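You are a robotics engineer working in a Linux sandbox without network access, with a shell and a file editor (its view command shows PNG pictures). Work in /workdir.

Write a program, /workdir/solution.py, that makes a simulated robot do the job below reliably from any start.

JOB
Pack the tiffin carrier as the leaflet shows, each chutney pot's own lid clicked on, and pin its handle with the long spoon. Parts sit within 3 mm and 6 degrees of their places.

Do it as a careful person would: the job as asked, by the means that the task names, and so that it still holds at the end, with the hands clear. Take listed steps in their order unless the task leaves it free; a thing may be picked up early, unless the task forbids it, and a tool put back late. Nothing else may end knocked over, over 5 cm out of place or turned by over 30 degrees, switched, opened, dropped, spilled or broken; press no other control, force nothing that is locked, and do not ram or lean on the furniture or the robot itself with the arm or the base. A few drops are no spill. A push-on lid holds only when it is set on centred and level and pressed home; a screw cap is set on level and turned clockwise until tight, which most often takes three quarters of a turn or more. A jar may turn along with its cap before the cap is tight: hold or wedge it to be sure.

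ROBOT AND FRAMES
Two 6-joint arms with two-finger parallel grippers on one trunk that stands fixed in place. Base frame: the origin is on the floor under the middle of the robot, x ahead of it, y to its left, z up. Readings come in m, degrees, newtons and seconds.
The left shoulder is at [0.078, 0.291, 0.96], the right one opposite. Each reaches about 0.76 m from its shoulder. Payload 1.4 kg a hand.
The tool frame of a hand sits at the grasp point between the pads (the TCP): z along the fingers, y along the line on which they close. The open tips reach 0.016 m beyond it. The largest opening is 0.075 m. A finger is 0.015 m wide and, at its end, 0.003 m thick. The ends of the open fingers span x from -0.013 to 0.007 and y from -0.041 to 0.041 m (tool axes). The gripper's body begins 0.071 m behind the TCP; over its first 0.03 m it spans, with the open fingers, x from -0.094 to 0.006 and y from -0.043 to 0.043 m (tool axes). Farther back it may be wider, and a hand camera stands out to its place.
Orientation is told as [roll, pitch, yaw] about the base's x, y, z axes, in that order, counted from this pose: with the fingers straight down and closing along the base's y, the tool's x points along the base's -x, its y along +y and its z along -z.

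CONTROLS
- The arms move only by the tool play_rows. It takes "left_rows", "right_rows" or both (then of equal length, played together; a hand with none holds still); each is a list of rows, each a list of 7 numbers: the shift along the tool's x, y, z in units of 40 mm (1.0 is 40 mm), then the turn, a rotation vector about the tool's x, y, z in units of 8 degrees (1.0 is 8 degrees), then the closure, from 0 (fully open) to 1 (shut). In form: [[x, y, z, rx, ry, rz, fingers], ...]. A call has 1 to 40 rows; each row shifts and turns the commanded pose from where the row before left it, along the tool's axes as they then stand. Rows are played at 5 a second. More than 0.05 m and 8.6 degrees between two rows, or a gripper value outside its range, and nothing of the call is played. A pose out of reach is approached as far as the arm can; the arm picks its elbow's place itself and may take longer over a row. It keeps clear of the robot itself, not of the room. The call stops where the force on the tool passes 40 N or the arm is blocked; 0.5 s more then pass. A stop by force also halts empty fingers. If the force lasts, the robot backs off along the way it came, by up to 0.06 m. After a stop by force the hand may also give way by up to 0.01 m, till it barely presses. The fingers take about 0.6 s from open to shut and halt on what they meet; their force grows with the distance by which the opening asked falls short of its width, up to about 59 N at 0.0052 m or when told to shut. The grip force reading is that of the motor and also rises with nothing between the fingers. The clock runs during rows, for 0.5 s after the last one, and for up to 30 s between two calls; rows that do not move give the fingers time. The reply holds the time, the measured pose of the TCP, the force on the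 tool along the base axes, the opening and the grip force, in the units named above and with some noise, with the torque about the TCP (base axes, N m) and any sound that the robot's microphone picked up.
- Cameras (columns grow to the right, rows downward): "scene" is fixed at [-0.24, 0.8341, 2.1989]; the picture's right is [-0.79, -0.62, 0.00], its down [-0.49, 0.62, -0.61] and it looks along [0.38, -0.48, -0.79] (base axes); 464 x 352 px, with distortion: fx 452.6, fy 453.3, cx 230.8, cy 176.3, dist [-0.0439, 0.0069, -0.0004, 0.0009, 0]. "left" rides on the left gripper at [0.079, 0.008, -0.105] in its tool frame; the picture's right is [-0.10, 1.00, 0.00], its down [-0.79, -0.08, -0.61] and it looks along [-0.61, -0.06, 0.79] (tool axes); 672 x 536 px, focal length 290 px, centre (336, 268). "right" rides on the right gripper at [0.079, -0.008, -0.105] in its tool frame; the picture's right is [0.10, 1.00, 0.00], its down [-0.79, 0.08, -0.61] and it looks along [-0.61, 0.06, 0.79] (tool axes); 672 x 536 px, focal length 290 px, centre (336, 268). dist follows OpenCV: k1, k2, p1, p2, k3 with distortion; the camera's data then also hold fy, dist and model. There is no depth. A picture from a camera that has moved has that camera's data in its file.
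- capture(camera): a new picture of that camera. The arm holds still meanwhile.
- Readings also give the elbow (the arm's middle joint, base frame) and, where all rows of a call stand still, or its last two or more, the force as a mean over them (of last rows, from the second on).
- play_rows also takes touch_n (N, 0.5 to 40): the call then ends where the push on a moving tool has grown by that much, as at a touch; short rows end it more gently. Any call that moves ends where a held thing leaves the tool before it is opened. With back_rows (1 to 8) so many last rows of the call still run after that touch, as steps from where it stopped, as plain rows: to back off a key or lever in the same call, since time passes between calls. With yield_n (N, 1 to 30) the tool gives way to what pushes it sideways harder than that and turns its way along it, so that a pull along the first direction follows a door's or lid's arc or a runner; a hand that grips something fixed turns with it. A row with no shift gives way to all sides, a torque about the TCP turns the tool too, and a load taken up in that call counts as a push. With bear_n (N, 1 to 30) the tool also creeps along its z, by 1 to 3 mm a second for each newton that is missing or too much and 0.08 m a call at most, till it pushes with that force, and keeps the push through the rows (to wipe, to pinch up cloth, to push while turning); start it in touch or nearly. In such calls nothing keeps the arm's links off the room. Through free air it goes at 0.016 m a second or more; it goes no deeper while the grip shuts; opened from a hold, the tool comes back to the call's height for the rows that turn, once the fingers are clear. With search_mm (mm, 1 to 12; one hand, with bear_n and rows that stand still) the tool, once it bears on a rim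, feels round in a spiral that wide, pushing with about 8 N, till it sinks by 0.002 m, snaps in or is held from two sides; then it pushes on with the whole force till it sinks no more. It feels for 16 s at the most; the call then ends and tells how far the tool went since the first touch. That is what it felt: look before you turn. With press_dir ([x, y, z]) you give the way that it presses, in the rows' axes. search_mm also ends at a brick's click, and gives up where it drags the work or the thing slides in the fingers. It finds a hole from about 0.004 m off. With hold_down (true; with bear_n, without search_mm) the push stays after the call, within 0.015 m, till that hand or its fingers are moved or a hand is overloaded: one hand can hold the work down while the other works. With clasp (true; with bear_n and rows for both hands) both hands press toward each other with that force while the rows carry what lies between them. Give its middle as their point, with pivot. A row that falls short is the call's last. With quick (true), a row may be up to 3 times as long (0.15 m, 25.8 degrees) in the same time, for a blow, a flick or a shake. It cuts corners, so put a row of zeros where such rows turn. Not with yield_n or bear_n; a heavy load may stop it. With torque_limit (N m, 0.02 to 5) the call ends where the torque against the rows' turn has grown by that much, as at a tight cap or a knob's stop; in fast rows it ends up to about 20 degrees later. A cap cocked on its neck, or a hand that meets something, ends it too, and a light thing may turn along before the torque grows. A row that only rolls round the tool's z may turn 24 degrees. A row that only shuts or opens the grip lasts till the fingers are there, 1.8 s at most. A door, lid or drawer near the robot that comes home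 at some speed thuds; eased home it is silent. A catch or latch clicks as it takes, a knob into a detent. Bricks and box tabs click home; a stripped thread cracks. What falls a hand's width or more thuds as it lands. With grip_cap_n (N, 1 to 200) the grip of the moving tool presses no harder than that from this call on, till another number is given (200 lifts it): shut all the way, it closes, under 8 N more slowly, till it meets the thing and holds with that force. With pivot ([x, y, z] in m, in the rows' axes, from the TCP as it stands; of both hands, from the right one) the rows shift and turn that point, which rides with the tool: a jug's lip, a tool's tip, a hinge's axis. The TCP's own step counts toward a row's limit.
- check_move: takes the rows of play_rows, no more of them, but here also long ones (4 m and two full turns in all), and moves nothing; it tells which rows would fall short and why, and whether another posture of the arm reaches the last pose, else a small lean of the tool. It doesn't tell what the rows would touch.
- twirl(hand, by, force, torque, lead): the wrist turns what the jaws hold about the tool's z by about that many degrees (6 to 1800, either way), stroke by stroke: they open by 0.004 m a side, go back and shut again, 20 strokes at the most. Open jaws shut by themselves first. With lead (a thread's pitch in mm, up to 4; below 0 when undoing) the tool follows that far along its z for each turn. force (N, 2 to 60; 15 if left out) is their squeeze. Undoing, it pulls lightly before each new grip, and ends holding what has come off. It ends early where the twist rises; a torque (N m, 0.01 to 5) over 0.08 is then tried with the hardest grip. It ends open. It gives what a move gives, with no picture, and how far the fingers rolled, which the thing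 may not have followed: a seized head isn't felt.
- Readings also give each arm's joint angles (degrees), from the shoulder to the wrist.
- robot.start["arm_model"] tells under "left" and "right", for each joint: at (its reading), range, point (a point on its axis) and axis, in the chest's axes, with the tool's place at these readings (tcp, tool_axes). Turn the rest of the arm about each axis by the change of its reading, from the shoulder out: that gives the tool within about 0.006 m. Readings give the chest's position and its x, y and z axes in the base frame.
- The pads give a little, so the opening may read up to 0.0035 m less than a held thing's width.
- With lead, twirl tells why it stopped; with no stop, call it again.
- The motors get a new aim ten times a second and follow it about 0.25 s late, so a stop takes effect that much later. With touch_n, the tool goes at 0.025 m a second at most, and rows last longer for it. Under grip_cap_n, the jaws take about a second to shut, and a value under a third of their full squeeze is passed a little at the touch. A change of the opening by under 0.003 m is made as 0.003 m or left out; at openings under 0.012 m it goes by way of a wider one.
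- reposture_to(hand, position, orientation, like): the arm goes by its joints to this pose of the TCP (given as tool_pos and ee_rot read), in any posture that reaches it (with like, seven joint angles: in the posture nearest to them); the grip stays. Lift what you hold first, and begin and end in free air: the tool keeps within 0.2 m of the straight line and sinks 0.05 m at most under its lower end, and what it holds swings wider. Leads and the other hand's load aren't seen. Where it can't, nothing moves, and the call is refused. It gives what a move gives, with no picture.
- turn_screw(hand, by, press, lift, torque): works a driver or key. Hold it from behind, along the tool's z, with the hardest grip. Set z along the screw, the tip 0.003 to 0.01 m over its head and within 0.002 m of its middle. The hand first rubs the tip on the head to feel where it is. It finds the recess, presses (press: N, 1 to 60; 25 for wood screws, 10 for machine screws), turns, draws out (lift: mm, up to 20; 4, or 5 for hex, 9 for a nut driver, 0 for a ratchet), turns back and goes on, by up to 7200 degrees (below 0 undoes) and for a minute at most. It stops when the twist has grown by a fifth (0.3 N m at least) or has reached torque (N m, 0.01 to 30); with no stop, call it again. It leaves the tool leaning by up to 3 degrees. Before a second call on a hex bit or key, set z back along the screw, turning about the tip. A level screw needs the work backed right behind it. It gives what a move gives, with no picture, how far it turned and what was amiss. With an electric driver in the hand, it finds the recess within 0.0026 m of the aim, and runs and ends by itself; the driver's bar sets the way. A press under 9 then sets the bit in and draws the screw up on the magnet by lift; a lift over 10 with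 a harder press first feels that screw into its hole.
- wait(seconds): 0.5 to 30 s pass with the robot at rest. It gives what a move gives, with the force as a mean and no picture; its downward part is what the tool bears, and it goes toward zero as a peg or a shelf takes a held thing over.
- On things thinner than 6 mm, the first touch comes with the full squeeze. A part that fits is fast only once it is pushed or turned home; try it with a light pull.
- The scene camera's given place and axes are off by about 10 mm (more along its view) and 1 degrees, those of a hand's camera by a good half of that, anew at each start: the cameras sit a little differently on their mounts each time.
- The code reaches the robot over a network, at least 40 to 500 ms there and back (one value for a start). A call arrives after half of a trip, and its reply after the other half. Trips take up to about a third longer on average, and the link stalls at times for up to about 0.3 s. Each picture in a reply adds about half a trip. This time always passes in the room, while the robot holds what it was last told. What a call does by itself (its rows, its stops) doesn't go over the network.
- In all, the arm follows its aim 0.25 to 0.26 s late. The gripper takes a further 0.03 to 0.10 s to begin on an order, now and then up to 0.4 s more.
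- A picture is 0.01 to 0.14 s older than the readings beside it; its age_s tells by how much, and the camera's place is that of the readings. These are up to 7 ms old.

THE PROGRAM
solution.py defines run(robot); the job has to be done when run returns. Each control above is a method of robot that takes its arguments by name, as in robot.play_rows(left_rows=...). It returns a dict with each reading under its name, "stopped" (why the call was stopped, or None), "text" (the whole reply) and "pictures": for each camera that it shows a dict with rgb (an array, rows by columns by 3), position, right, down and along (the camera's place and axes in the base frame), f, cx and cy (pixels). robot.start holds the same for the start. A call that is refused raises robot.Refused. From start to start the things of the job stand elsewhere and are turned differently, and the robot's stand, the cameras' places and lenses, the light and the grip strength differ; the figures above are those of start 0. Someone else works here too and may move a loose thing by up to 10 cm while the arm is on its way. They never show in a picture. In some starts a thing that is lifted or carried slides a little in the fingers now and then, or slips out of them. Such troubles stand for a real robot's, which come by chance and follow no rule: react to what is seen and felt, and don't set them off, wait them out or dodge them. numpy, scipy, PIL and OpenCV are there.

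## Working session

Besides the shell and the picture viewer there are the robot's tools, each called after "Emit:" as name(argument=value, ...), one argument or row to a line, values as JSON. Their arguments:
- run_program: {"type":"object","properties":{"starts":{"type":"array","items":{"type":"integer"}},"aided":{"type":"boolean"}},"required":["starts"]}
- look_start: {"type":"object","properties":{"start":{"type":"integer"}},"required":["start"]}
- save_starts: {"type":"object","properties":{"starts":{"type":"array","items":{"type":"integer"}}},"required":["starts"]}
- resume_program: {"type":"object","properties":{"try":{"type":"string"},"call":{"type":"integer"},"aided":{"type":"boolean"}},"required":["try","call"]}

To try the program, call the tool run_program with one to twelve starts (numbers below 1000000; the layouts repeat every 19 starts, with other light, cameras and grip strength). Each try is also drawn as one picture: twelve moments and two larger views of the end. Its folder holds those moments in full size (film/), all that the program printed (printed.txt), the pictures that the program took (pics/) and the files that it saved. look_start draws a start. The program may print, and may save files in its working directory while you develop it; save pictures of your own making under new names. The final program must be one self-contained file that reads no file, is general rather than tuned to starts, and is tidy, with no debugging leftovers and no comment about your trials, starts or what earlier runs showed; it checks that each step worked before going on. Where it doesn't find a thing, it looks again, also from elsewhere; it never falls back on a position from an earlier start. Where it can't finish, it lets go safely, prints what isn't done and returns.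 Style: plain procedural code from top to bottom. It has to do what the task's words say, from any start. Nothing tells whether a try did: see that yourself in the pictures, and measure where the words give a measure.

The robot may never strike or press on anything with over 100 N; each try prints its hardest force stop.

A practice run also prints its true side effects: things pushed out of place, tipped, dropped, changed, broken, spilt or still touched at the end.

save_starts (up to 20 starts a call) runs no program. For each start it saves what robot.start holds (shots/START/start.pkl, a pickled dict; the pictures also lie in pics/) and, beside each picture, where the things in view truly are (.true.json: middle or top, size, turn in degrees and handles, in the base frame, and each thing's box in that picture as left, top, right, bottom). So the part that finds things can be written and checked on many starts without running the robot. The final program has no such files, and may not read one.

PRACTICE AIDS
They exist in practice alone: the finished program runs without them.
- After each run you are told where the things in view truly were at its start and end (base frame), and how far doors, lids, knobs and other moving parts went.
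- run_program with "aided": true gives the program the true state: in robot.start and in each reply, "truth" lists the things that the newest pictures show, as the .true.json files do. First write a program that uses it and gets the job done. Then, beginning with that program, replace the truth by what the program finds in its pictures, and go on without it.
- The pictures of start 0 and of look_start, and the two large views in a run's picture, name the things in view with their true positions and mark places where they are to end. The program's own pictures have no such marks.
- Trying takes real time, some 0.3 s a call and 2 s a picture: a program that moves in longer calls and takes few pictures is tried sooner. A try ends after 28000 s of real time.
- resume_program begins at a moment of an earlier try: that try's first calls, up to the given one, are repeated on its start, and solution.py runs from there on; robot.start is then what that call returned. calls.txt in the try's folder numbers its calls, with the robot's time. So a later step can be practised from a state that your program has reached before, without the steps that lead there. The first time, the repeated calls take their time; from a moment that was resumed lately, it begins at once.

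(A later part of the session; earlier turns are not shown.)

Emit:
run_program(
  starts=[106,107,108,109,110,111,112,113,114,115,116,117],
)

```text
start 106: the program ran to its end; ended at 1349 s after 677 calls; force stops 0; side effects: none; picture: runs/028_start106/film.png
truly, at the start (base frame, m): tiffin carrier middle [0.54, -0.027, 0.826], turned -87.0 degrees; idli middle [0.452, -0.166, 0.753], turned -90.0 degrees; idli middle [0.452, -0.242, 0.753], turned -90.0 degrees; idli middle [0.452, -0.318, 0.753], turned -90.0 degrees; idli middle [0.452, -0.394, 0.753], turned -90.0 degrees; steel tier middle [0.428, 0.381, 0.767], turned -92.0 degrees; steel tier middle [0.594, 0.374, 0.767], turned -92.0 degrees; mint chutney pot middle [0.547, 0.258, 0.757], turned -92.0 degrees; tomato chutney pot middle [0.543, 0.182, 0.757], turned -92.0 degrees; vada middle [0.538, -0.185, 0.754], turned -90.0 degrees; vada middle [0.538, -0.28, 0.754], turned -90.0 degrees; vada middle [0.538, -0.375, 0.754], turned -90.0 degrees; tiffin lid middle [0.421, 0.225, 0.757], turned -92.0 degrees; carrying handle middle [0.63, -0.28, 0.777], turned -90.0 degrees; long tiffin spoon middle [0.385, -0.279, 0.754], turned -90.0 degrees; green pot lid middle [0.627, 0.255, 0.749], turned -92.0 degrees
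truly, at the end (base frame, m): tiffin carrier middle [0.403, 0.008, 0.826], turned -80.0 degrees; steel tier middle [0.403, 0.008, 0.804], turned 143.0 degrees; steel tier middle [0.403, 0.008, 0.845], turned -109.0 degrees; tiffin lid middle [0.404, 0.008, 0.876], turned -121.0 degrees; carrying handle middle [0.403, 0.008, 0.905], turned -80.0 degrees; long tiffin spoon middle [0.405, -0.008, 0.9], turned -80.0 degrees; brown tray middle [0.508, 0.3, 0.747], turned -92.0 degrees; purple tray middle [0.52, -0.28, 0.747], turned -90.0 degrees; dishcloth middle [0.556, -0.596, 0.759], its own corners [[0.515, -0.574, 0.741], [0.511, -0.653, 0.747], [0.653, -0.644, 0.742], [0.7, -0.521, 0.741]], 27% lying open
Mishap: stopped in row 7 (right hand): the held thing left the tool; the commanded pose is now the measured one
The carrier is packed and pinned.

start 107: the program ran to its end; ended at 1450 s after 677 calls; force stops 0; side effects: none; picture: runs/028_start107/film.png
truly, at the start (base frame, m): tiffin carrier middle [0.565, 0.03, 0.826], turned -99.0 degrees; idli middle [0.452, -0.116, 0.753], turned -90.0 degrees; idli middle [0.452, -0.192, 0.753], turned -90.0 degrees; idli middle [0.452, -0.268, 0.753], turned -90.0 degrees; idli middle [0.452, -0.344, 0.753], turned -90.0 degrees; steel tier middle [0.444, 0.442, 0.767], turned -90.0 degrees; steel tier middle [0.61, 0.443, 0.767], turned -90.0 degrees; mint chutney pot middle [0.568, 0.325, 0.757], turned -90.0 degrees; tomato chutney pot middle [0.568, 0.249, 0.757], turned -90.0 degrees; vada middle [0.538, -0.135, 0.754], turned -90.0 degrees; vada middle [0.538, -0.23, 0.754], turned -90.0 degrees; vada middle [0.538, -0.325, 0.754], turned -90.0 degrees; tiffin lid middle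 [0.444, 0.286, 0.757], turned -90.0 degrees; carrying handle middle [0.63, -0.23, 0.777], turned -90.0 degrees; long tiffin spoon middle [0.385, -0.229, 0.754], turned -90.0 degrees; green pot lid middle [0.648, 0.325, 0.749], turned -90.0 degrees
truly, at the end (base frame, m): tiffin carrier middle [0.401, 0.04, 0.826], turned -79.0 degrees; steel tier middle [0.401, 0.04, 0.804], turned 142.0 degrees; steel tier middle [0.401, 0.039, 0.845], turned -114.0 degrees; tiffin lid middle [0.401, 0.039, 0.876], turned -133.0 degrees; carrying handle middle [0.401, 0.04, 0.905], turned -79.0 degrees; long tiffin spoon middle [0.405, 0.023, 0.897], turned -79.0 degrees; brown tray middle [0.528, 0.365, 0.747], turned -90.0 degrees; purple tray middle [0.52, -0.23, 0.747], turned -90.0 degrees; dishcloth middle [0.556, -0.547, 0.759], its own corners [[0.514, -0.524, 0.741], [0.511, -0.603, 0.747], [0.653, -0.594, 0.742], [0.7, -0.472, 0.741]], 27% lying open
Mishap: stopped in row 7 (right hand): the held thing left the tool; the commanded pose is now the measured one
The carrier is packed and pinned.

start 108: the program ran to its end; ended at 1301 s after 610 calls; force stops 0; side effects: none; picture: runs/028_start108/film.png
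truly, at the start (base frame, m): tiffin carrier middle [0.566, 0.041, 0.826], turned -90.0 degrees; idli middle [0.448, -0.119, 0.753], turned -88.0 degrees; idli middle [0.45, -0.195, 0.753], turned -88.0 degrees; idli middle [0.452, -0.271, 0.753], turned -88.0 degrees; idli middle [0.455, -0.347, 0.753], turned -88.0 degrees; steel tier middle [0.436, 0.428, 0.767], turned -90.0 degrees; steel tier middle [0.602, 0.428, 0.767], turned -90.0 degrees; mint chutney pot middle [0.56, 0.31, 0.757], turned -90.0 degrees; tomato chutney pot middle [0.56, 0.234, 0.757], turned -90.0 degrees; vada middle [0.534, -0.135, 0.754], turned -88.0 degrees; vada middle [0.537, -0.23, 0.754], turned -88.0 degrees; vada middle [0.54, -0.325, 0.754], turned -88.0 degrees; tiffin lid middle [0.436, 0.272, 0.757], turned -90.0 degrees; carrying handle middle [0.629, -0.228, 0.777], turned -88.0 degrees; long tiffin spoon middle [0.384, -0.234, 0.754], turned -88.0 degrees; green pot lid middle [0.64, 0.31, 0.749], turned -90.0 degrees
truly, at the end (base frame, m): tiffin carrier middle [0.407, 0.035, 0.826], turned -80.0 degrees; steel tier middle [0.407, 0.036, 0.804], turned 142.0 degrees; steel tier middle [0.407, 0.035, 0.845], turned -106.0 degrees; tiffin lid middle [0.407, 0.035, 0.876], turned -121.0 degrees; carrying handle middle [0.407, 0.035, 0.905], turned -80.0 degrees; long tiffin spoon middle [0.41, 0.017, 0.897], turned -80.0 degrees; brown tray middle [0.52, 0.35, 0.747], turned -90.0 degrees; purple tray middle [0.519, -0.231, 0.747], turned -88.0 degrees; dishcloth middle [0.556, -0.546, 0.759], its own corners [[0.515, -0.524, 0.741], [0.511, -0.603, 0.747], [0.653, -0.594, 0.742], [0.7, -0.471, 0.741]], 27% lying open
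The carrier is packed and pinned.

start 109: the program ran to its end; ended at 1152 s after 581 calls; force stops 0; side effects: none; picture: runs/028_start109/film.png
truly, at the start (base frame, m): tiffin carrier middle [0.513, -0.053, 0.826], turned -85.0 degrees; idli middle [0.402, -0.215, 0.753], turned -88.0 degrees; idli middle [0.404, -0.291, 0.753], turned -88.0 degrees; idli middle [0.406, -0.367, 0.753], turned -88.0 degrees; idli middle [0.408, -0.443, 0.753], turned -88.0 degrees; steel tier middle [0.366, 0.297, 0.767], turned -90.0 degrees; steel tier middle [0.532, 0.296, 0.767], turned -90.0 degrees; mint chutney pot middle [0.489, 0.178, 0.757], turned -90.0 degrees; tomato chutney pot middle [0.489, 0.102, 0.757], turned -90.0 degrees; vada middle [0.489, -0.231, 0.754], turned -88.0 degrees; vada middle [0.491, -0.326, 0.754], turned -88.0 degrees; vada middle [0.494, -0.421, 0.754], turned -88.0 degrees; tiffin lid middle [0.365, 0.141, 0.757], turned -90.0 degrees; carrying handle middle [0.583, -0.324, 0.777], turned -88.0 degrees; long tiffin spoon middle [0.338, -0.329, 0.754], turned -88.0 degrees; green pot lid middle [0.569, 0.178, 0.749], turned -90.0 degrees
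truly, at the end (base frame, m): tiffin carrier middle [0.356, -0.032, 0.826], turned -80.0 degrees; steel tier middle [0.356, -0.032, 0.804], turned -143.0 degrees; steel tier middle [0.357, -0.032, 0.845], turned -142.0 degrees; tiffin lid middle [0.356, -0.032, 0.876], turned -114.0 degrees; carrying handle middle [0.356, -0.033, 0.905], turned -80.0 degrees; long tiffin spoon middle [0.359, -0.051, 0.897], turned -80.0 degrees; purple tray middle [0.473, -0.327, 0.747], turned -88.0 degrees; brown tray middle [0.449, 0.218, 0.747], turned -90.0 degrees; dishcloth middle [0.506, -0.646, 0.759], its own corners [[0.465, -0.624, 0.741], [0.461, -0.703, 0.747], [0.603, -0.694, 0.742], [0.65, -0.571, 0.741]], 27% lying open
The carrier is packed and pinned.

start 110: the program ran to its end; ended at 1266 s after 579 calls; force stops 0; side effects: none; picture: runs/028_start110/film.png
truly, at the start (base frame, m): tiffin carrier middle [0.518, -0.099, 0.826], turned -86.0 degrees; idli middle [0.401, -0.246, 0.753], turned -91.0 degrees; idli middle [0.401, -0.322, 0.753], turned -91.0 degrees; idli middle [0.4, -0.398, 0.753], turned -91.0 degrees; idli middle [0.399, -0.474, 0.753], turned -91.0 degrees; steel tier middle [0.385, 0.253, 0.767], turned -93.0 degrees; steel tier middle [0.551, 0.245, 0.767], turned -93.0 degrees; mint chutney pot middle [0.503, 0.129, 0.757], turned -93.0 degrees; tomato chutney pot middle [0.5, 0.053, 0.757], turned -93.0 degrees; vada middle [0.487, -0.266, 0.754], turned -91.0 degrees; vada middle [0.486, -0.361, 0.754], turned -91.0 degrees; vada middle [0.485, -0.456, 0.754], turned -91.0 degrees; tiffin lid middle [0.378, 0.097, 0.757], turned -93.0 degrees; carrying handle middle [0.578, -0.362, 0.777], turned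 -91.0 degrees; long tiffin spoon middle [0.333, -0.358, 0.754], turned -91.0 degrees; green pot lid middle [0.583, 0.125, 0.749], turned -93.0 degrees
truly, at the end (base frame, m): tiffin carrier middle [0.351, -0.075, 0.826], turned -80.0 degrees; steel tier middle [0.351, -0.074, 0.804], turned -145.0 degrees; steel tier middle [0.351, -0.074, 0.845], turned -153.0 degrees; tiffin lid middle [0.351, -0.075, 0.876], turned -117.0 degrees; carrying handle middle [0.351, -0.074, 0.905], turned -79.0 degrees; long tiffin spoon middle [0.354, -0.093, 0.897], turned -80.0 degrees; purple tray middle [0.468, -0.361, 0.747], turned -91.0 degrees; brown tray middle [0.465, 0.171, 0.747], turned -93.0 degrees; dishcloth middle [0.506, -0.697, 0.759], its own corners [[0.464, -0.674, 0.741], [0.461, -0.753, 0.747], [0.603, -0.744, 0.742], [0.65, -0.622, 0.741]], 27% lying open
The carrier is packed and pinned.

start 111: the program ran to its end; ended at 1365 s after 714 calls; force stops 0; side effects: none; picture: runs/028_start111/film.png
truly, at the start (base frame, m): tiffin carrier middle [0.526, -0.068, 0.826], turned -85.0 degrees; idli middle [0.457, -0.227, 0.753], turned -93.0 degrees; idli middle [0.454, -0.303, 0.753], turned -93.0 degrees; idli middle [0.451, -0.379, 0.753], turned -93.0 degrees; idli middle [0.447, -0.455, 0.753], turned -93.0 degrees; steel tier middle [0.425, 0.317, 0.767], turned -91.0 degrees; steel tier middle [0.591, 0.314, 0.767], turned -91.0 degrees; mint chutney pot middle [0.547, 0.197, 0.757], turned -91.0 degrees; tomato chutney pot middle [0.546, 0.121, 0.757], turned -91.0 degrees; vada middle [0.543, -0.25, 0.754], turned -93.0 degrees; vada middle [0.538, -0.345, 0.754], turned -93.0 degrees; vada middle [0.534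, -0.44, 0.754], turned -93.0 degrees; tiffin lid middle [0.422, 0.161, 0.757], turned -91.0 degrees; carrying handle middle [0.63, -0.349, 0.777], turned -93.0 degrees; long tiffin spoon middle [0.385, -0.337, 0.754], turned -93.0 degrees; green pot lid middle [0.627, 0.196, 0.749], turned -91.0 degrees
truly, at the end (base frame, m): tiffin carrier middle [0.41, -0.028, 0.826], turned -81.0 degrees; steel tier middle [0.41, -0.028, 0.845], turned -131.0 degrees; steel tier middle [0.411, -0.029, 0.804], turned -128.0 degrees; tiffin lid middle [0.41, -0.028, 0.876], turned -119.0 degrees; carrying handle middle [0.41, -0.028, 0.905], turned -81.0 degrees; long tiffin spoon middle [0.413, -0.046, 0.897], turned -81.0 degrees; purple tray middle [0.52, -0.344, 0.747], turned -93.0 degrees; brown tray middle [0.508, 0.238, 0.747], turned -91.0 degrees; dishcloth middle [0.556, -0.646, 0.759], its own corners [[0.515, -0.624, 0.741], [0.511, -0.703, 0.747], [0.653, -0.694, 0.742], [0.7, -0.571, 0.741]], 27% lying open
Mishap: stopped in row 1 (right hand): the held thing left the tool; the commanded pose is now the measured one
Mishap: something was moved during the work on the green pot
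The carrier is packed and pinned.

start 112: the program ran to its end; ended at 1333 s after 660 calls; force stops 0; side effects: none; picture: runs/028_start112/film.png
truly, at the start (base frame, m): tiffin carrier middle [0.523, -0.041, 0.826], turned -81.0 degrees; idli middle [0.457, -0.216, 0.753], turned -90.0 degrees; idli middle [0.457, -0.292, 0.753], turned -90.0 degrees; idli middle [0.457, -0.368, 0.753], turned -90.0 degrees; idli middle [0.457, -0.444, 0.753], turned -90.0 degrees; steel tier middle [0.434, 0.321, 0.767], turned -94.0 degrees; steel tier middle [0.599, 0.31, 0.767], turned -94.0 degrees; mint chutney pot middle [0.55, 0.195, 0.757], turned -94.0 degrees; tomato chutney pot middle [0.545, 0.119, 0.757], turned -94.0 degrees; vada middle [0.543, -0.235, 0.754], turned -90.0 degrees; vada middle [0.543, -0.33, 0.754], turned -90.0 degrees; vada middle [0.543, -0.425, 0.754], turned -90.0 degrees; tiffin lid middle [0.424, 0.165, 0.757], turned -94.0 degrees; carrying handle middle [0.635, -0.33, 0.777], turned -90.0 degrees; long tiffin spoon middle [0.39, -0.329, 0.754], turned -90.0 degrees; green pot lid middle [0.63, 0.19, 0.749], turned -94.0 degrees
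truly, at the end (base frame, m): tiffin carrier middle [0.406, -0.021, 0.826], turned -80.0 degrees; steel tier middle [0.406, -0.021, 0.804], turned -151.0 degrees; steel tier middle [0.405, -0.021, 0.845], turned -101.0 degrees; tiffin lid middle [0.406, -0.02, 0.876], turned -117.0 degrees; carrying handle middle [0.406, -0.02, 0.905], turned -80.0 degrees; long tiffin spoon middle [0.409, -0.039, 0.897], turned -79.0 degrees; purple tray middle [0.525, -0.33, 0.747], turned -90.0 degrees; brown tray middle [0.512, 0.238, 0.747], turned -94.0 degrees; dishcloth middle [0.556, -0.646, 0.759], its own corners [[0.515, -0.624, 0.741], [0.511, -0.703, 0.747], [0.653, -0.694, 0.742], [0.7, -0.571, 0.741]], 27% lying open
Mishap: something was moved during the work on the first idli
The carrier is packed and pinned.

start 113: the program ran to its end; ended at 1260 s after 603 calls; force stops 0; side effects: none; picture: runs/028_start113/film.png
truly, at the start (base frame, m): tiffin carrier middle [0.524, 0.097, 0.826], turned -115.0 degrees; idli middle [0.452, -0.066, 0.753], turned -90.0 degrees; idli middle [0.452, -0.142, 0.753], turned -90.0 degrees; idli middle [0.452, -0.218, 0.753], turned -90.0 degrees; idli middle [0.452, -0.294, 0.753], turned -90.0 degrees; steel tier middle [0.438, 0.466, 0.767], turned -90.0 degrees; steel tier middle [0.604, 0.468, 0.767], turned -90.0 degrees; mint chutney pot middle [0.563, 0.349, 0.757], turned -90.0 degrees; tomato chutney pot middle [0.564, 0.273, 0.757], turned -90.0 degrees; vada middle [0.538, -0.085, 0.754], turned -90.0 degrees; vada middle [0.538, -0.18, 0.754], turned -90.0 degrees; vada middle [0.538, -0.275, 0.754], turned -90.0 degrees; tiffin lid middle [0.439, 0.31, 0.757], turned -90.0 degrees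; carrying handle middle [0.63, -0.18, 0.777], turned -90.0 degrees; long tiffin spoon middle [0.385, -0.179, 0.754], turned -90.0 degrees; green pot lid middle [0.643, 0.35, 0.749], turned -90.0 degrees
truly, at the end (base frame, m): tiffin carrier middle [0.398, 0.075, 0.826], turned -80.0 degrees; steel tier middle [0.398, 0.075, 0.804], turned 141.0 degrees; steel tier middle [0.398, 0.076, 0.845], turned -119.0 degrees; tiffin lid middle [0.398, 0.075, 0.876], turned -122.0 degrees; carrying handle middle [0.398, 0.074, 0.905], turned -80.0 degrees; long tiffin spoon middle [0.402, 0.055, 0.897], turned -80.0 degrees; brown tray middle [0.523, 0.389, 0.747], turned -90.0 degrees; purple tray middle [0.52, -0.18, 0.747], turned -90.0 degrees; dishcloth middle [0.556, -0.497, 0.759], its own corners [[0.514, -0.474, 0.741], [0.511, -0.553, 0.747], [0.653, -0.544, 0.742], [0.7, -0.422, 0.741]], 27% lying open
The carrier is packed and pinned.

start 114: the program ran to its end; ended at 1385 s after 624 calls; force stops 0; side effects: none; picture: runs/028_start114/film.png
truly, at the start (base frame, m): tiffin carrier middle [0.554, 0.008, 0.826], turned -104.0 degrees; idli middle [0.449, -0.188, 0.753], turned -88.0 degrees; idli middle [0.452, -0.264, 0.753], turned -88.0 degrees; idli middle [0.455, -0.34, 0.753], turned -88.0 degrees; idli middle [0.458, -0.416, 0.753], turned -88.0 degrees; steel tier middle [0.426, 0.367, 0.767], turned -88.0 degrees; steel tier middle [0.592, 0.372, 0.767], turned -88.0 degrees; mint chutney pot middle [0.553, 0.253, 0.757], turned -88.0 degrees; tomato chutney pot middle [0.555, 0.177, 0.757], turned -88.0 degrees; vada middle [0.535, -0.204, 0.754], turned -88.0 degrees; vada middle [0.539, -0.299, 0.754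], turned -88.0 degrees; vada middle [0.543, -0.394, 0.754], turned -88.0 degrees; tiffin lid middle [0.43, 0.211, 0.757], turned -88.0 degrees; carrying handle middle [0.631, -0.295, 0.777], turned -88.0 degrees; long tiffin spoon middle [0.387, -0.304, 0.754], turned -88.0 degrees; green pot lid middle [0.633, 0.255, 0.749], turned -88.0 degrees
truly, at the end (base frame, m): tiffin carrier middle [0.409, 0.0, 0.826], turned -81.0 degrees; steel tier middle [0.409, 0.0, 0.845], turned -134.0 degrees; steel tier middle [0.41, 0.001, 0.804], turned -128.0 degrees; tiffin lid middle [0.409, 0.0, 0.876], turned -120.0 degrees; carrying handle middle [0.409, 0.0, 0.905], turned -81.0 degrees; long tiffin spoon middle [0.413, -0.019, 0.897], turned -81.0 degrees; brown tray middle [0.512, 0.292, 0.747], turned -88.0 degrees; purple tray middle [0.521, -0.299, 0.747], turned -88.0 degrees; dishcloth middle [0.556, -0.597, 0.759], its own corners [[0.514, -0.574, 0.741], [0.511, -0.653, 0.747], [0.653, -0.644, 0.742], [0.7, -0.522, 0.741]], 27% lying open
The carrier is packed and pinned.

start 115: the program ran to its end; ended at 1302 s after 634 calls; force stops 0; side effects: none; picture: runs/028_start115/film.png
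truly, at the start (base frame, m): tiffin carrier middle [0.532, -0.016, 0.826], turned -95.0 degrees; idli middle [0.452, -0.166, 0.753], turned -90.0 degrees; idli middle [0.452, -0.242, 0.753], turned -90.0 degrees; idli middle [0.452, -0.318, 0.753], turned -90.0 degrees; idli middle [0.452, -0.394, 0.753], turned -90.0 degrees; steel tier middle [0.421, 0.347, 0.767], turned -90.0 degrees; steel tier middle [0.587, 0.346, 0.767], turned -90.0 degrees; mint chutney pot middle [0.545, 0.228, 0.757], turned -90.0 degrees; tomato chutney pot middle [0.544, 0.152, 0.757], turned -90.0 degrees; vada middle [0.538, -0.185, 0.754], turned -90.0 degrees; vada middle [0.538, -0.28, 0.754], turned -90.0 degrees; vada middle [0.538, -0.375, 0.754], turned -90.0 degrees; tiffin lid middle [0.42, 0.191, 0.757], turned -90.0 degrees; carrying handle middle [0.63, -0.28, 0.777], turned -90.0 degrees; long tiffin spoon middle [0.385, -0.279, 0.754], turned -90.0 degrees; green pot lid middle [0.625, 0.228, 0.749], turned -90.0 degrees
truly, at the end (base frame, m): tiffin carrier middle [0.405, 0.011, 0.826], turned -81.0 degrees; steel tier middle [0.405, 0.012, 0.845], turned 161.0 degrees; steel tier middle [0.405, 0.012, 0.804], turned -143.0 degrees; tiffin lid middle [0.405, 0.012, 0.876], turned -118.0 degrees; carrying handle middle [0.405, 0.012, 0.905], turned -81.0 degrees; long tiffin spoon middle [0.408, -0.006, 0.897], turned -80.0 degrees; brown tray middle [0.505, 0.268, 0.747], turned -90.0 degrees; purple tray middle [0.52, -0.28, 0.747], turned -90.0 degrees; dishcloth middle [0.556, -0.596, 0.759], its own corners [[0.515, -0.574, 0.741], [0.511, -0.653, 0.747], [0.653, -0.644, 0.742], [0.7, -0.521, 0.741]], 27% lying open
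The carrier is packed and pinned.

start 116: the program ran to its end; ended at 1152 s after 563 calls; force stops 0; side effects: none; picture: runs/028_start116/film.png
truly, at the start (base frame, m): tiffin carrier middle [0.544, 0.004, 0.826], turned -93.0 degrees; idli middle [0.453, -0.169, 0.753], turned -91.0 degrees; idli middle [0.452, -0.245, 0.753], turned -91.0 degrees; idli middle [0.451, -0.321, 0.753], turned -91.0 degrees; idli middle [0.449, -0.397, 0.753], turned -91.0 degrees; steel tier middle [0.423, 0.376, 0.767], turned -93.0 degrees; steel tier middle [0.589, 0.368, 0.767], turned -93.0 degrees; mint chutney pot middle [0.542, 0.253, 0.757], turned -93.0 degrees; tomato chutney pot middle [0.538, 0.177, 0.757], turned -93.0 degrees; vada middle [0.539, -0.189, 0.754], turned -91.0 degrees; vada middle [0.537, -0.284, 0.754], turned -91.0 degrees; vada middle [0.536, -0.379, 0.754], turned -91.0 degrees; tiffin lid middle [0.416, 0.22, 0.757], turned -93.0 degrees; carrying handle middle [0.629, -0.286, 0.777], turned -91.0 degrees; long tiffin spoon middle [0.384, -0.28, 0.754], turned -91.0 degrees; green pot lid middle [0.622, 0.249, 0.749], turned -93.0 degrees
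truly, at the end (base frame, m): tiffin carrier middle [0.407, -0.011, 0.826], turned -81.0 degrees; steel tier middle [0.407, -0.01, 0.804], turned 142.0 degrees; steel tier middle [0.407, -0.01, 0.845], turned -118.0 degrees; tiffin lid middle [0.407, -0.011, 0.876], turned -117.0 degrees; carrying handle middle [0.407, -0.01, 0.905], turned -81.0 degrees; long tiffin spoon middle [0.409, -0.029, 0.897], turned -81.0 degrees; brown tray middle [0.504, 0.294, 0.747], turned -93.0 degrees; purple tray middle [0.519, -0.284, 0.747], turned -91.0 degrees; dishcloth middle [0.556, -0.596, 0.759], its own corners [[0.515, -0.574, 0.741], [0.511, -0.653, 0.747], [0.653, -0.644, 0.742], [0.7, -0.521, 0.741]], 27% lying open
The carrier is packed and pinned.

start 117: the program ran to its end; ended at 1280 s after 650 calls; force stops 0; side effects: none; picture: runs/028_start117/film.png
truly, at the start (base frame, m): tiffin carrier middle [0.524, 0.052, 0.826], turned -84.0 degrees; idli middle [0.446, -0.106, 0.753], turned -87.0 degrees; idli middle [0.45, -0.182, 0.753], turned -87.0 degrees; idli middle [0.453, -0.258, 0.753], turned -87.0 degrees; idli middle [0.457, -0.334, 0.753], turned -87.0 degrees; steel tier middle [0.439, 0.419, 0.767], turned -91.0 degrees; steel tier middle [0.605, 0.417, 0.767], turned -91.0 degrees; mint chutney pot middle [0.561, 0.3, 0.757], turned -91.0 degrees; tomato chutney pot middle [0.56, 0.224, 0.757], turned -91.0 degrees; vada middle [0.533, -0.121, 0.754], turned -87.0 degrees; vada middle [0.537, -0.216, 0.754], turned -87.0 degrees; vada middle [0.542, -0.311, 0.754], turned -87.0 degrees; tiffin lid middle [0.437, 0.263, 0.757], turned -91.0 degrees; carrying handle middle [0.629, -0.212, 0.777], turned -87.0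 degrees; long tiffin spoon middle [0.385, -0.222, 0.754], turned -87.0 degrees; green pot lid middle [0.641, 0.299, 0.749], turned -91.0 degrees
truly, at the end (base frame, m): tiffin carrier middle [0.403, 0.035, 0.826], turned -80.0 degrees; steel tier middle [0.403, 0.034, 0.804], turned 144.0 degrees; steel tier middle [0.403, 0.034, 0.845], turned -100.0 degrees; tiffin lid middle [0.403, 0.035, 0.876], turned -131.0 degrees; carrying handle middle [0.403, 0.035, 0.905], turned -80.0 degrees; long tiffin spoon middle [0.406, 0.017, 0.897], turned -80.0 degrees; brown tray middle [0.522, 0.34, 0.747], turned -91.0 degrees; purple tray middle [0.52, -0.217, 0.747], turned -87.0 degrees; dishcloth middle [0.556, -0.547, 0.759], its own corners [[0.514, -0.524, 0.741], [0.511, -0.603, 0.747], [0.653, -0.594, 0.742], [0.7, -0.472, 0.741]], 27% lying open
The carrier is packed and pinned.
```

View /workdir/runs/028_start106/film.png

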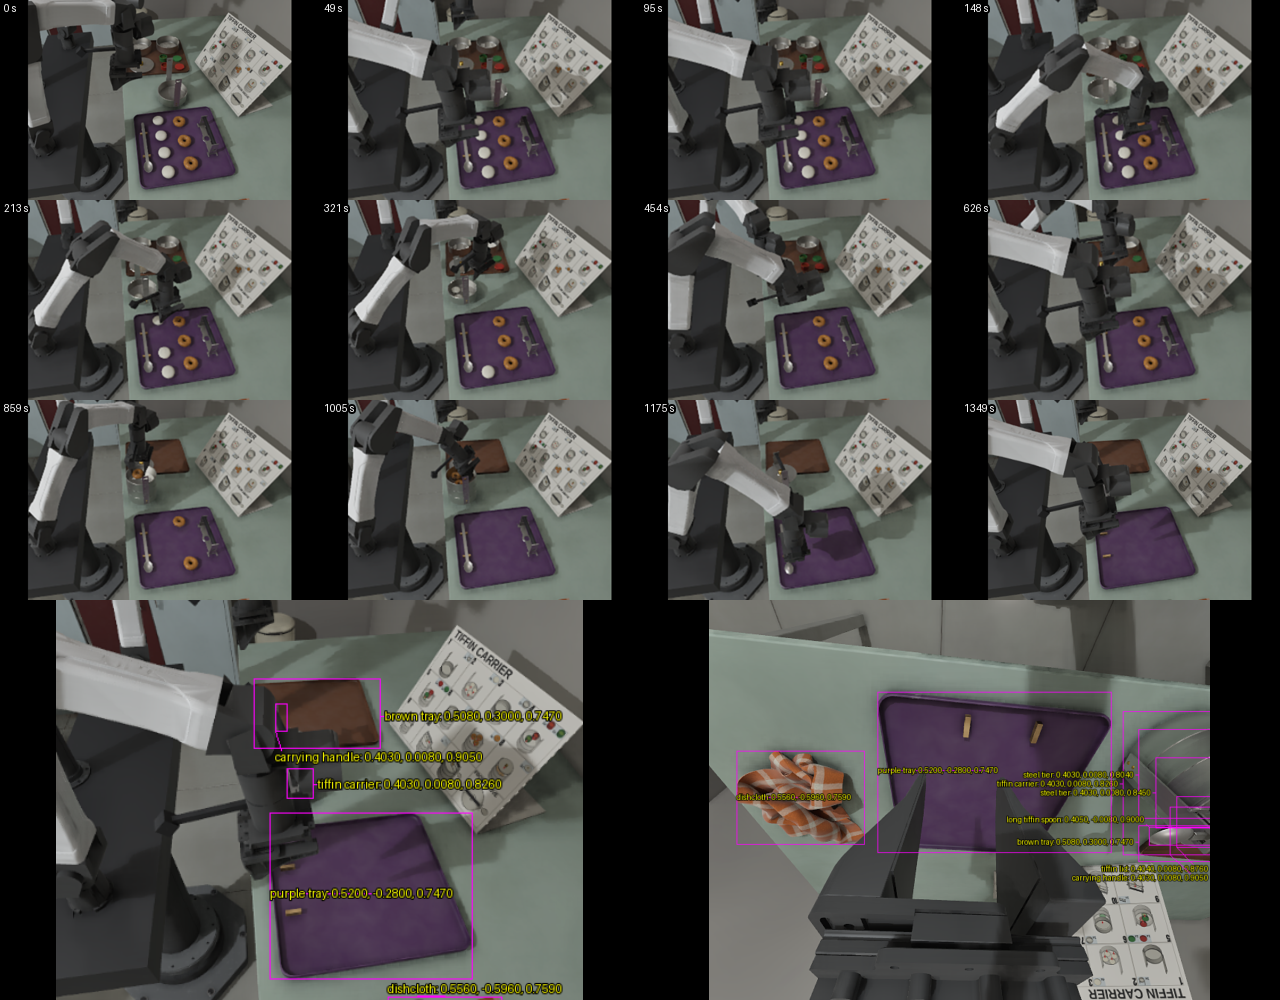

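```bash
cd /workdir; cp solution.py final_028.py; grep -n "left the tool" runs/028_start1{06,07,11}/calls.txt | cut -c1-250; tail -3 runs/028_start106/calls.txt | cut -c1-200; ls runs/028_start106/pics | grep png | tail -70 | tr '\n' ' '; ls runs/028_start106
```

```text
675 1341.5 s play_rows
676 1343.5 s play_rows
677 1348.8 s play_rows
503_right.png 509_right.png 512_right.png 514_right.png 522_right.png 524_right.png 526_right.png 530_right.png 533_right.png 538_right.png 541_right.png 544_right.png 548_right.png 550_right.png 552_right.png 556_left.png 559_left.png 564_left.png 569_right.png 570_left.png 572_left.png 573_right.png 580_left.png 581_right.png 586_right.png 589_right.png 594_right.png 598_left.png 599_right.png 601_right.png 602_left.png 605_right.png 606_left.png 610_right.png 611_left.png 619_right.png 620_left.png 625_right.png 626_left.png 631_right.png 634_right.png 638_right.png 644_right.png 646_right.png 648_right.png 651_right.png 654_right.png 659_right.png 663_left.png 665_left.png 666_right.png 669_right.png 670_left.png 679_right.png 680_left.png 684_right.png 685_left.png 688_right.png 689_left.png 694_right.png 695_left.png 702_right.png 703_left.png 709_right.png 713_right.png 719_left.png 722_right.png 723_left.png 729_right.png 730_left.png calls.txt
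film
film.png
pics
printed.txt
solution.py
```

```bash
cd /workdir; python3 - <<'E'
import glob,cv2,numpy as np
rows=[]
for s in (106,108):
    fs=sorted(glob.glob(f'runs/028_start{s}/pics/*.png'))
    L=[f for f in fs if 'left' in f][-1]; R=[f for f in fs if 'right' in f][-1]
    print(L,R)
    rows.append(np.hstack([cv2.imread(L)[::-1,::-1],cv2.imread(R)[::-1,::-1]]))
cv2.imwrite('v/a.png',np.vstack(rows))
E
```

```text
runs/028_start106/pics/730_left.png runs/028_start106/pics/729_right.png
runs/028_start108/pics/661_left.png runs/028_start108/pics/660_right.png
```

View /workdir/v/a.png

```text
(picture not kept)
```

```bash
cd /workdir; python3 - <<'E'
import glob,cv2,numpy as np
ids=[586,589,594,599,601,605,610,619,625,631,634,638,644,646,648,651,654,659,666,669]
T=[]
for i in ids:
    im=cv2.resize(cv2.imread(f'runs/028_start106/pics/{i}_right.png')[::-1,::-1],None,fx=.45,fy=.45,interpolation=cv2.INTER_AREA).copy()
    cv2.putText(im,str(i),(5,20),0,.7,(0,255,255),2); T.append(im)
cv2.imwrite('v/a.png',np.vstack([np.hstack(T[k:k+5]) for k in range(0,20,5)]))
E
```

```text
(no output)
```

View /workdir/v/a.png

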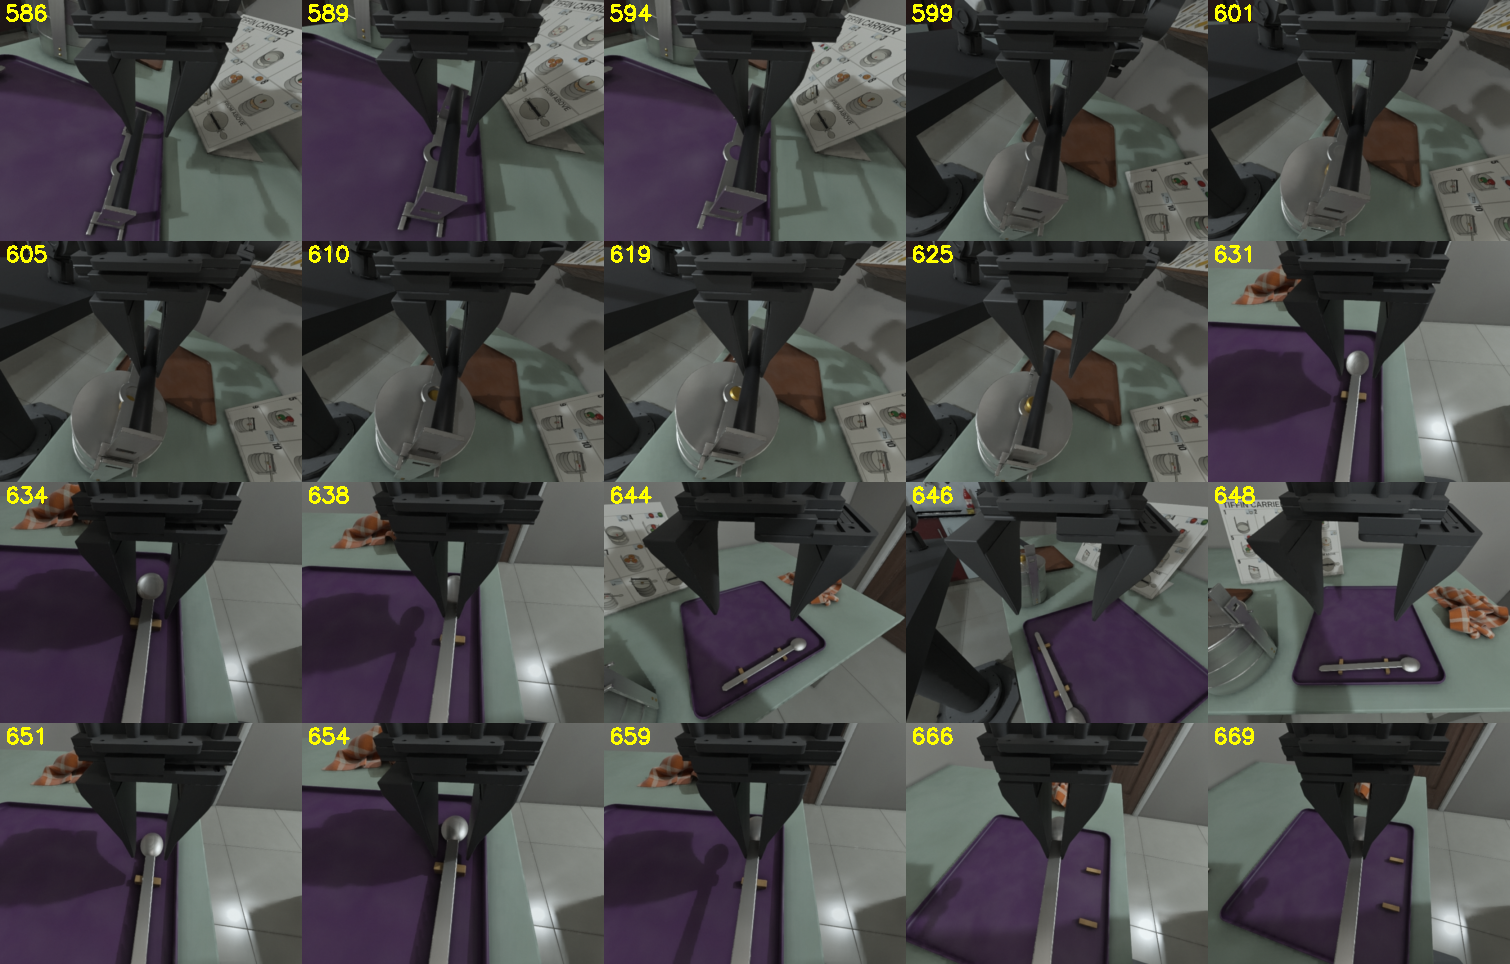

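```bash
cd /workdir; python3 - <<'E'
import glob,re
n=0
for r in ('019','020','021','024','026','027'):
    for d in sorted(glob.glob(f'runs/{r}_*')):
        n+=1; cur=None
        try: L=open(d+'/log.txt').read().split('\n')
        except: continue
        for l in L:
            if m:=re.match(r'\d+ STEP (.*)',l): cur=m[1]
            if '!!' in l and 'left the tool' in l: print(d[5:],cur,l[:40])
print(n)
E
for s in 107 111; do grep -c . runs/028_start$s/calls.txt; done; head -c 600 runs/028_start107/pics/$(ls runs/028_start107/pics | grep json | sed -n 20p); echo; cat dev/x4.py; cat dev/dbg.py | cut -c1-200 | head -90
```

```text
020_start25 spoon 1 587 !! stopped in row 7 (right hand): th
021_start39 second vada 1 445 !! stopped in row 27 (right hand): t
021_start39 second vada 4 480 !! stopped in row 7 (right hand): th
021_start40 first idli 1 73 !! stopped in row 11 (right hand): th
021_start43 first vada 3 402 !! stopped in row 1 (right hand): th
021_start43 third vada 1 475 !! stopped in row 28 (right hand): t
024_start71 first idli 1 68 !! stopped in row 7 (right hand): the
026_start88 third idli 1 122 !! stopped in row 22 (right hand): t
026_start88 fourth idli 1 167 !! stopped in row 7 (right hand): th
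026_start90 lid 1 517 !! stopped in row 11 (left hand): th
026_start90 handle 1 568 !! stopped in row 7 (right hand): th
027_start104 handle 1 648 !! stopped in row 6 (right hand): th
027_start95 spoon 1 571 !! stopped in row 7 (right hand): th
64
677
714
{"position": [0.4053, 0.1504, 1.0127], "right": [0.62, 0.7846, 0.0047], "down": [0.3652, -0.2937, 0.8834], "along": [0.6945, -0.5459, -0.4687], "f": 289.9, "cx": 336.0, "cy": 268.0, "age_s": 0.018}

# experiment: forced drops
DROP = {}
_drive, _place, _in_place = drive, place, in_place
def place(robot, hand, base, spot):
    DROP['now'] = DROP.pop(arms[hand]['holds'], None) if base else None
    try: return _place(robot, hand, base, spot)
    finally: DROP['now'] = None
def drive(robot, hand, path, free=True, push=0):
    if DROP.get('now') and arms[hand]['holds']:
        _drive(robot, hand, path[:max(2, int(len(path) * DROP['now']))], False); name = arms[hand]['holds']; DROP['now'] = None
        LOG('MISHAP forced drop', name, (where(name)[:3, 3] - [0, 0, 740]).round(), 'rel', (inv(where('carrier')) @ where(name))[:2, 3].round())
        grip(robot, hand, style_of(name)['width'] + 6); CHECK(robot, 'dropped', name)
        LOG('MISHAP lies', [(t['centre'], t['tilt']) for t in DEV['truth'] if KIND.get(t['name'], '?').split()[-1] == name.split()[-1] and (t['tilt'] > 3 or norm(np.array(t['centre'][:2]) * 1000 - where(name)[:2, 3]) < 45)])
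        raise RuntimeError('dropped')
    return _drive(robot, hand, path, free, push)
def in_place(name, base, spot, tries):
    return _in_place(name, base, spot, tries) and not (name in (IDLIS[3], VADAS[2]) and tries == 1)
_run0 = run
def run(robot):
    g = np.random.default_rng(int(abs(sum(robot.start['left_tool_pos']) * 1e4 + robot.start['right_tool_pos'][1] * 1e6)))
    for name in [g.choice(IDLIS[:3]), g.choice(VADAS[:2]), g.choice(['red cap', 'green cap', 'lid']), 'spoon']: DROP[str(name)] = g.uniform(0.05, 1)
    print(DROP); _run0(robot)


# ---- dev only
import pickle, time, traceback, base64, zlib
np.set_printoptions(precision=2, suppress=True, linewidth=250)
DEV = dict(calls=0, clock=0, pics=0, truth=None, rec=[])
KIND = {'tiffin carrier': 'carrier', 'tiffin lid': 'lid', 'carrying handle': 'handle', 'long tiffin spoon': 'spoon', 'mint chutney pot': 'green pot', 'tomato chutney pot': 'red pot', 'green pot lid': 
def LOG(*a, file='log.txt'):
    with open(file, 'a') as f: print('%d' % DEV['calls'], *a, file=f)
def SHORT(n): return ''.join(w[:2] for w in n.split()) if ' ' in n else n[:3]
def STATE():
    return dict(arms={h: {a: b for a, b in v.items() if a != 'picture'} for h, v in arms.items()}, belief=belief, frames={k: {a: b for a, b in v.items() if a not in ('edges', 'cloud', 'tubes', 'boxes'
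def RESTORE(s):
    arms.update(s['arms']); belief.update(s['belief'])
    for k, v in s['frames'].items(): frames[k].update(v)
    DEV.update(calls=s['calls'], pics=s['pics'])
def MARK(tag):
    EVENTS.append(('mark', tag, None)); pickle.dump(EVENTS, open('events.pkl', 'wb'))
    LOG('=====', tag, 'clock', DEV['clock'], 'cpu %.0f' % time.process_time()); pickle.dump(STATE(), open('m_%s.pkl' % tag.replace(' ', '_'), 'wb'))
def DRAW(pic, rgb, k=1):
    a = (255 * (rgb[..., ::-1] / 255)**0.8).astype(np.uint8); h = pic['hand']; a = cv2.resize(a, None, fx=k, fy=k, interpolation=cv2.INTER_CUBIC)
    for n in [n for n in THINGS if frames[n]['known']]:
        e = in_sight(pic, n)
        if len(e):
            _, _, u, ac = outline(pic, e, inv(where((h, 'camera'))) @ where(n)); d = norm(offsets(pic, u, ac), axis=1)
            for p, dd in zip(u, d): cv2.circle(a, tuple(int(v) for v in ((p + .5) * k - .5) * 16), 10, (0, 255, 0) if dd < 1.3 else (0, 0, 255), -1, cv2.LINE_AA, 4)
    return np.ascontiguousarray(a[::-1, ::-1])
_study = study
def study(hand, shot, *a, **k):
    DEV['pics'] += 1; n = DEV['pics']
    if DEBUG: LOG('  found', ' '.join('%s:%s:%s:%s' % (SHORT(d[0]), *d[1:]) for d in DEBUG), file='finds.txt')
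    DEBUG.clear(); s = STATE(); s = dict(s, belief={k: v for k, v in belief.items()})
    pickle.dump(dict(state=s, hand=hand, shot=dict(shot, rgb=cv2.imencode('.png', shot['rgb'])[1]), truth=DEV['truth']), open('p%03d.pkl' % n, 'wb'))
    pic = _study(hand, shot, *a, **k)
    LOG('pic', n, hand, ' '.join('%s:%s:%s:%s' % (SHORT(d[0]), *d[1:]) for d in DEBUG)); DEBUG.clear()
    im = DRAW(pic, shot['rgb']); cv2.putText(im, '%d %s' % (n, hand), (3, 14), 0, 0.5, (0, 255, 255)); cv2.imwrite('o%03d.jpg' % n, im, [1, 92])
    return pic
CZ = dict({'closed pot': 13, 'packed spoon': 10.2, 'packed idli': 9.6, 'packed vada': 10}, pin=10.2, carrier=86.5, tier=23, lid=13.5, handle=33, spoon=10.2, pot=13, cap=4.7, idli=9.6, vada=10)
def CHECK(robot, tag, name):
    if DEV['truth'] is None: return
    if robot and DEV.get('extra', 1): robot.capture(camera='right' if name in ON_TRAY['right'] else 'left')
    EVENTS.append(('check', (tag, name), DEV['truth']))
    tr = DEV['truth'] or []; C = [t for t in tr if t['name'] == 'tiffin carrier']
    if not C: return
    yaw = yaw_of(where('carrier')); yaw = np.clip(yaw, C[0]['yaw'] - .5, C[0]['yaw'] + .5)
    Ci = inv(nudge(np.r_[np.array(C[0]['centre'][:2]) * 1000, 740, 0, 0, yaw])); out = []
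    for n in [n for n in PLACES if n == name or (tag == 'inspected' and frames[n]['on'] and -25 < (where(n) - where(name))[2, 3] < 25)]:
        M = inv(where('carrier')) @ where(n); m = (M @ pose(CZ[frames[n]['kind']] * Z))[:3, 3]
        c = [(apply(Ci, [np.array(t['centre']) * 1000])[0], t) for t in tr if KIND.get(t['name'], '?').split()[-1] == n.split()[-1]]
        p, t = min(c, key=lambda v: norm(v[0] - m), default=(m + 99, None))
        if norm(p - m) < 30: out.append('%s true(%.1f %.1f %.1f t%s) mine(%.1f %.1f %.1f t%.1f)' % (SHORT(n), p[0], p[1], p[2] - CZ[frames[n]['kind']], t['tilt'], m[0], m[1], m[2] - CZ[frames[n]['kind
        elif n == name: out.append('%s NOTRUTH mine(%.1f %.1f %.1f)' % (SHORT(n), *M[:3, 3]))
    LOG('CHECK', tag, *out, '| C', C[0]['centre'][:2], C[0]['yaw'], C[0]['tilt'])
EVENTS = []
def WRAP(fn):
    f = globals()[fn]
    def g(*a):
        EVENTS.append((fn, a, {h: arms[h].get('opening') for h in arms})); return f(*a)
    globals()[fn] = g
for fn in ('note_joints', 'note_grip', 'note_release'): WRAP(fn)
_look = look
def look(robot, *a, **k):
    EVENTS.append(('look', a, DEV['pics'] + 1)); return _look(robot, *a, **k)
class REC:
    def __init__(s, r): s.r = r; s.start = r.start; s.Refused = r.Refused
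    def __getattr__(s, name):
        def call(**k):
            DEV['calls'] += 1; r = getattr(s.r, name)(**k)
            if name == 'capture': DEV['truth'] = r.get('truth')
            else:
                DEV['clock'] = r.get('clock'); DEV['rec'].append((DEV['calls'], {h: arms[h]['aim'] for h in arms}, {a: b for a, b in r.items() if a not in ('pictures', 'truth')}))
                odd = [l for l in r['text'].split('\n') if not l.startswith(('left_', 'right_', 'chest', 'clock', 'left joints', 'right joints', 'stops so far'))]
                if r.get('stopped') or odd: LOG('!!', r.get('stopped'), odd)
            return r
        return call
_run = run
def run(robot):
    t = time.time()
    try: _run(REC(robot))
    except Exception: print(traceback.format_exc()[-700:]); LOG(traceback.format_exc())
    pickle.dump(DEV['rec'], open('rec.pkl', 'wb')); MARK('end'); print('real %.0f cpu %.0f pics %d' % (time.time() - t, time.process_time(), DEV['pics']))
```

```bash
cd /workdir; python3 - <<'E'
import glob,cv2,numpy as np
C={631:(1357-1208,363-241),634:(150,586-482),651:(152,845-723),654:(454-302,828-723),644:(799-604,645-482),646:(1074-906,714-482),648:(1410-1208,664-482),729:((1001-672)*.45,345*.45)}
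T=[]
for i,(u,v) in C.items():
    im=cv2.imread(f'runs/028_start106/pics/{i}_right.png')[::-1,::-1].copy()
    c=cv2.getRectSubPix(im,(90,90),(u/.45,v/.45)); c=(255*(c/255)**.7).astype(np.uint8)
    c=cv2.resize(c,None,fx=4,fy=4,interpolation=cv2.INTER_CUBIC); cv2.putText(c,str(i),(5,20),0,.7,(0,255,255),2); T.append(c)
cv2.imwrite('v/a.png',np.vstack([np.hstack(T[k:k+4]) for k in range(0,8,4)]))
E
cat dev/ld.py; grep -h "MISHAP lies" -B1 runs/02[35]_*/log.txt | grep -A1 "spo " | cut -c1-150 | grep lies
```

```text
import glob,pickle,cv2,numpy as np,os
src=''.join(open(f).read() for f in sorted(glob.glob('/workdir/src/[a-z]_*.py')))
if 'def run(' not in src: src+='\ndef run(r): pass\n'
os.chdir('/tmp')
exec(src+open('/workdir/dev/dbg.py').read())
VERB=[False]
def LOG(*a,file=None):
    if VERB[0]: print(*a)
study=_study
FAKE={h+k:v for h in ("left","right") for k,v in dict(_tool_pos=[.3,0,.95],_ee_rot=[0,0,0],_opening=.075,_force=[0,0,0],_finger_force=0).items()}
def LP(run,n):
    d=pickle.load(open('/workdir/runs/%s/p%03d.pkl'%(run,n),'rb')); begin(FAKE); RESTORE(d['state']); d['shot']['rgb']=cv2.imdecode(d['shot']['rgb'],1); return d
def LM(run,tag):
    begin(FAKE); RESTORE(pickle.load(open('/workdir/runs/%s/m_%s.pkl'%(run,tag),'rb')))
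767 MISHAP lies [([0.416, -0.199, 0.746], 1)]
662 MISHAP lies [([0.416, -0.302, 0.746], 1)]
694 MISHAP lies [([0.4, -0.322, 0.754], 0)]
751 MISHAP lies [([0.407, -0.17, 0.746], 1)]
780 MISHAP lies [([0.408, -0.291, 0.746], 1)]
738 MISHAP lies [([0.387, -0.277, 0.754], 0)]
652 MISHAP lies [([0.433, -0.219, 0.751], 2)]
627 MISHAP lies [([0.439, -0.215, 0.751], 2)]
```

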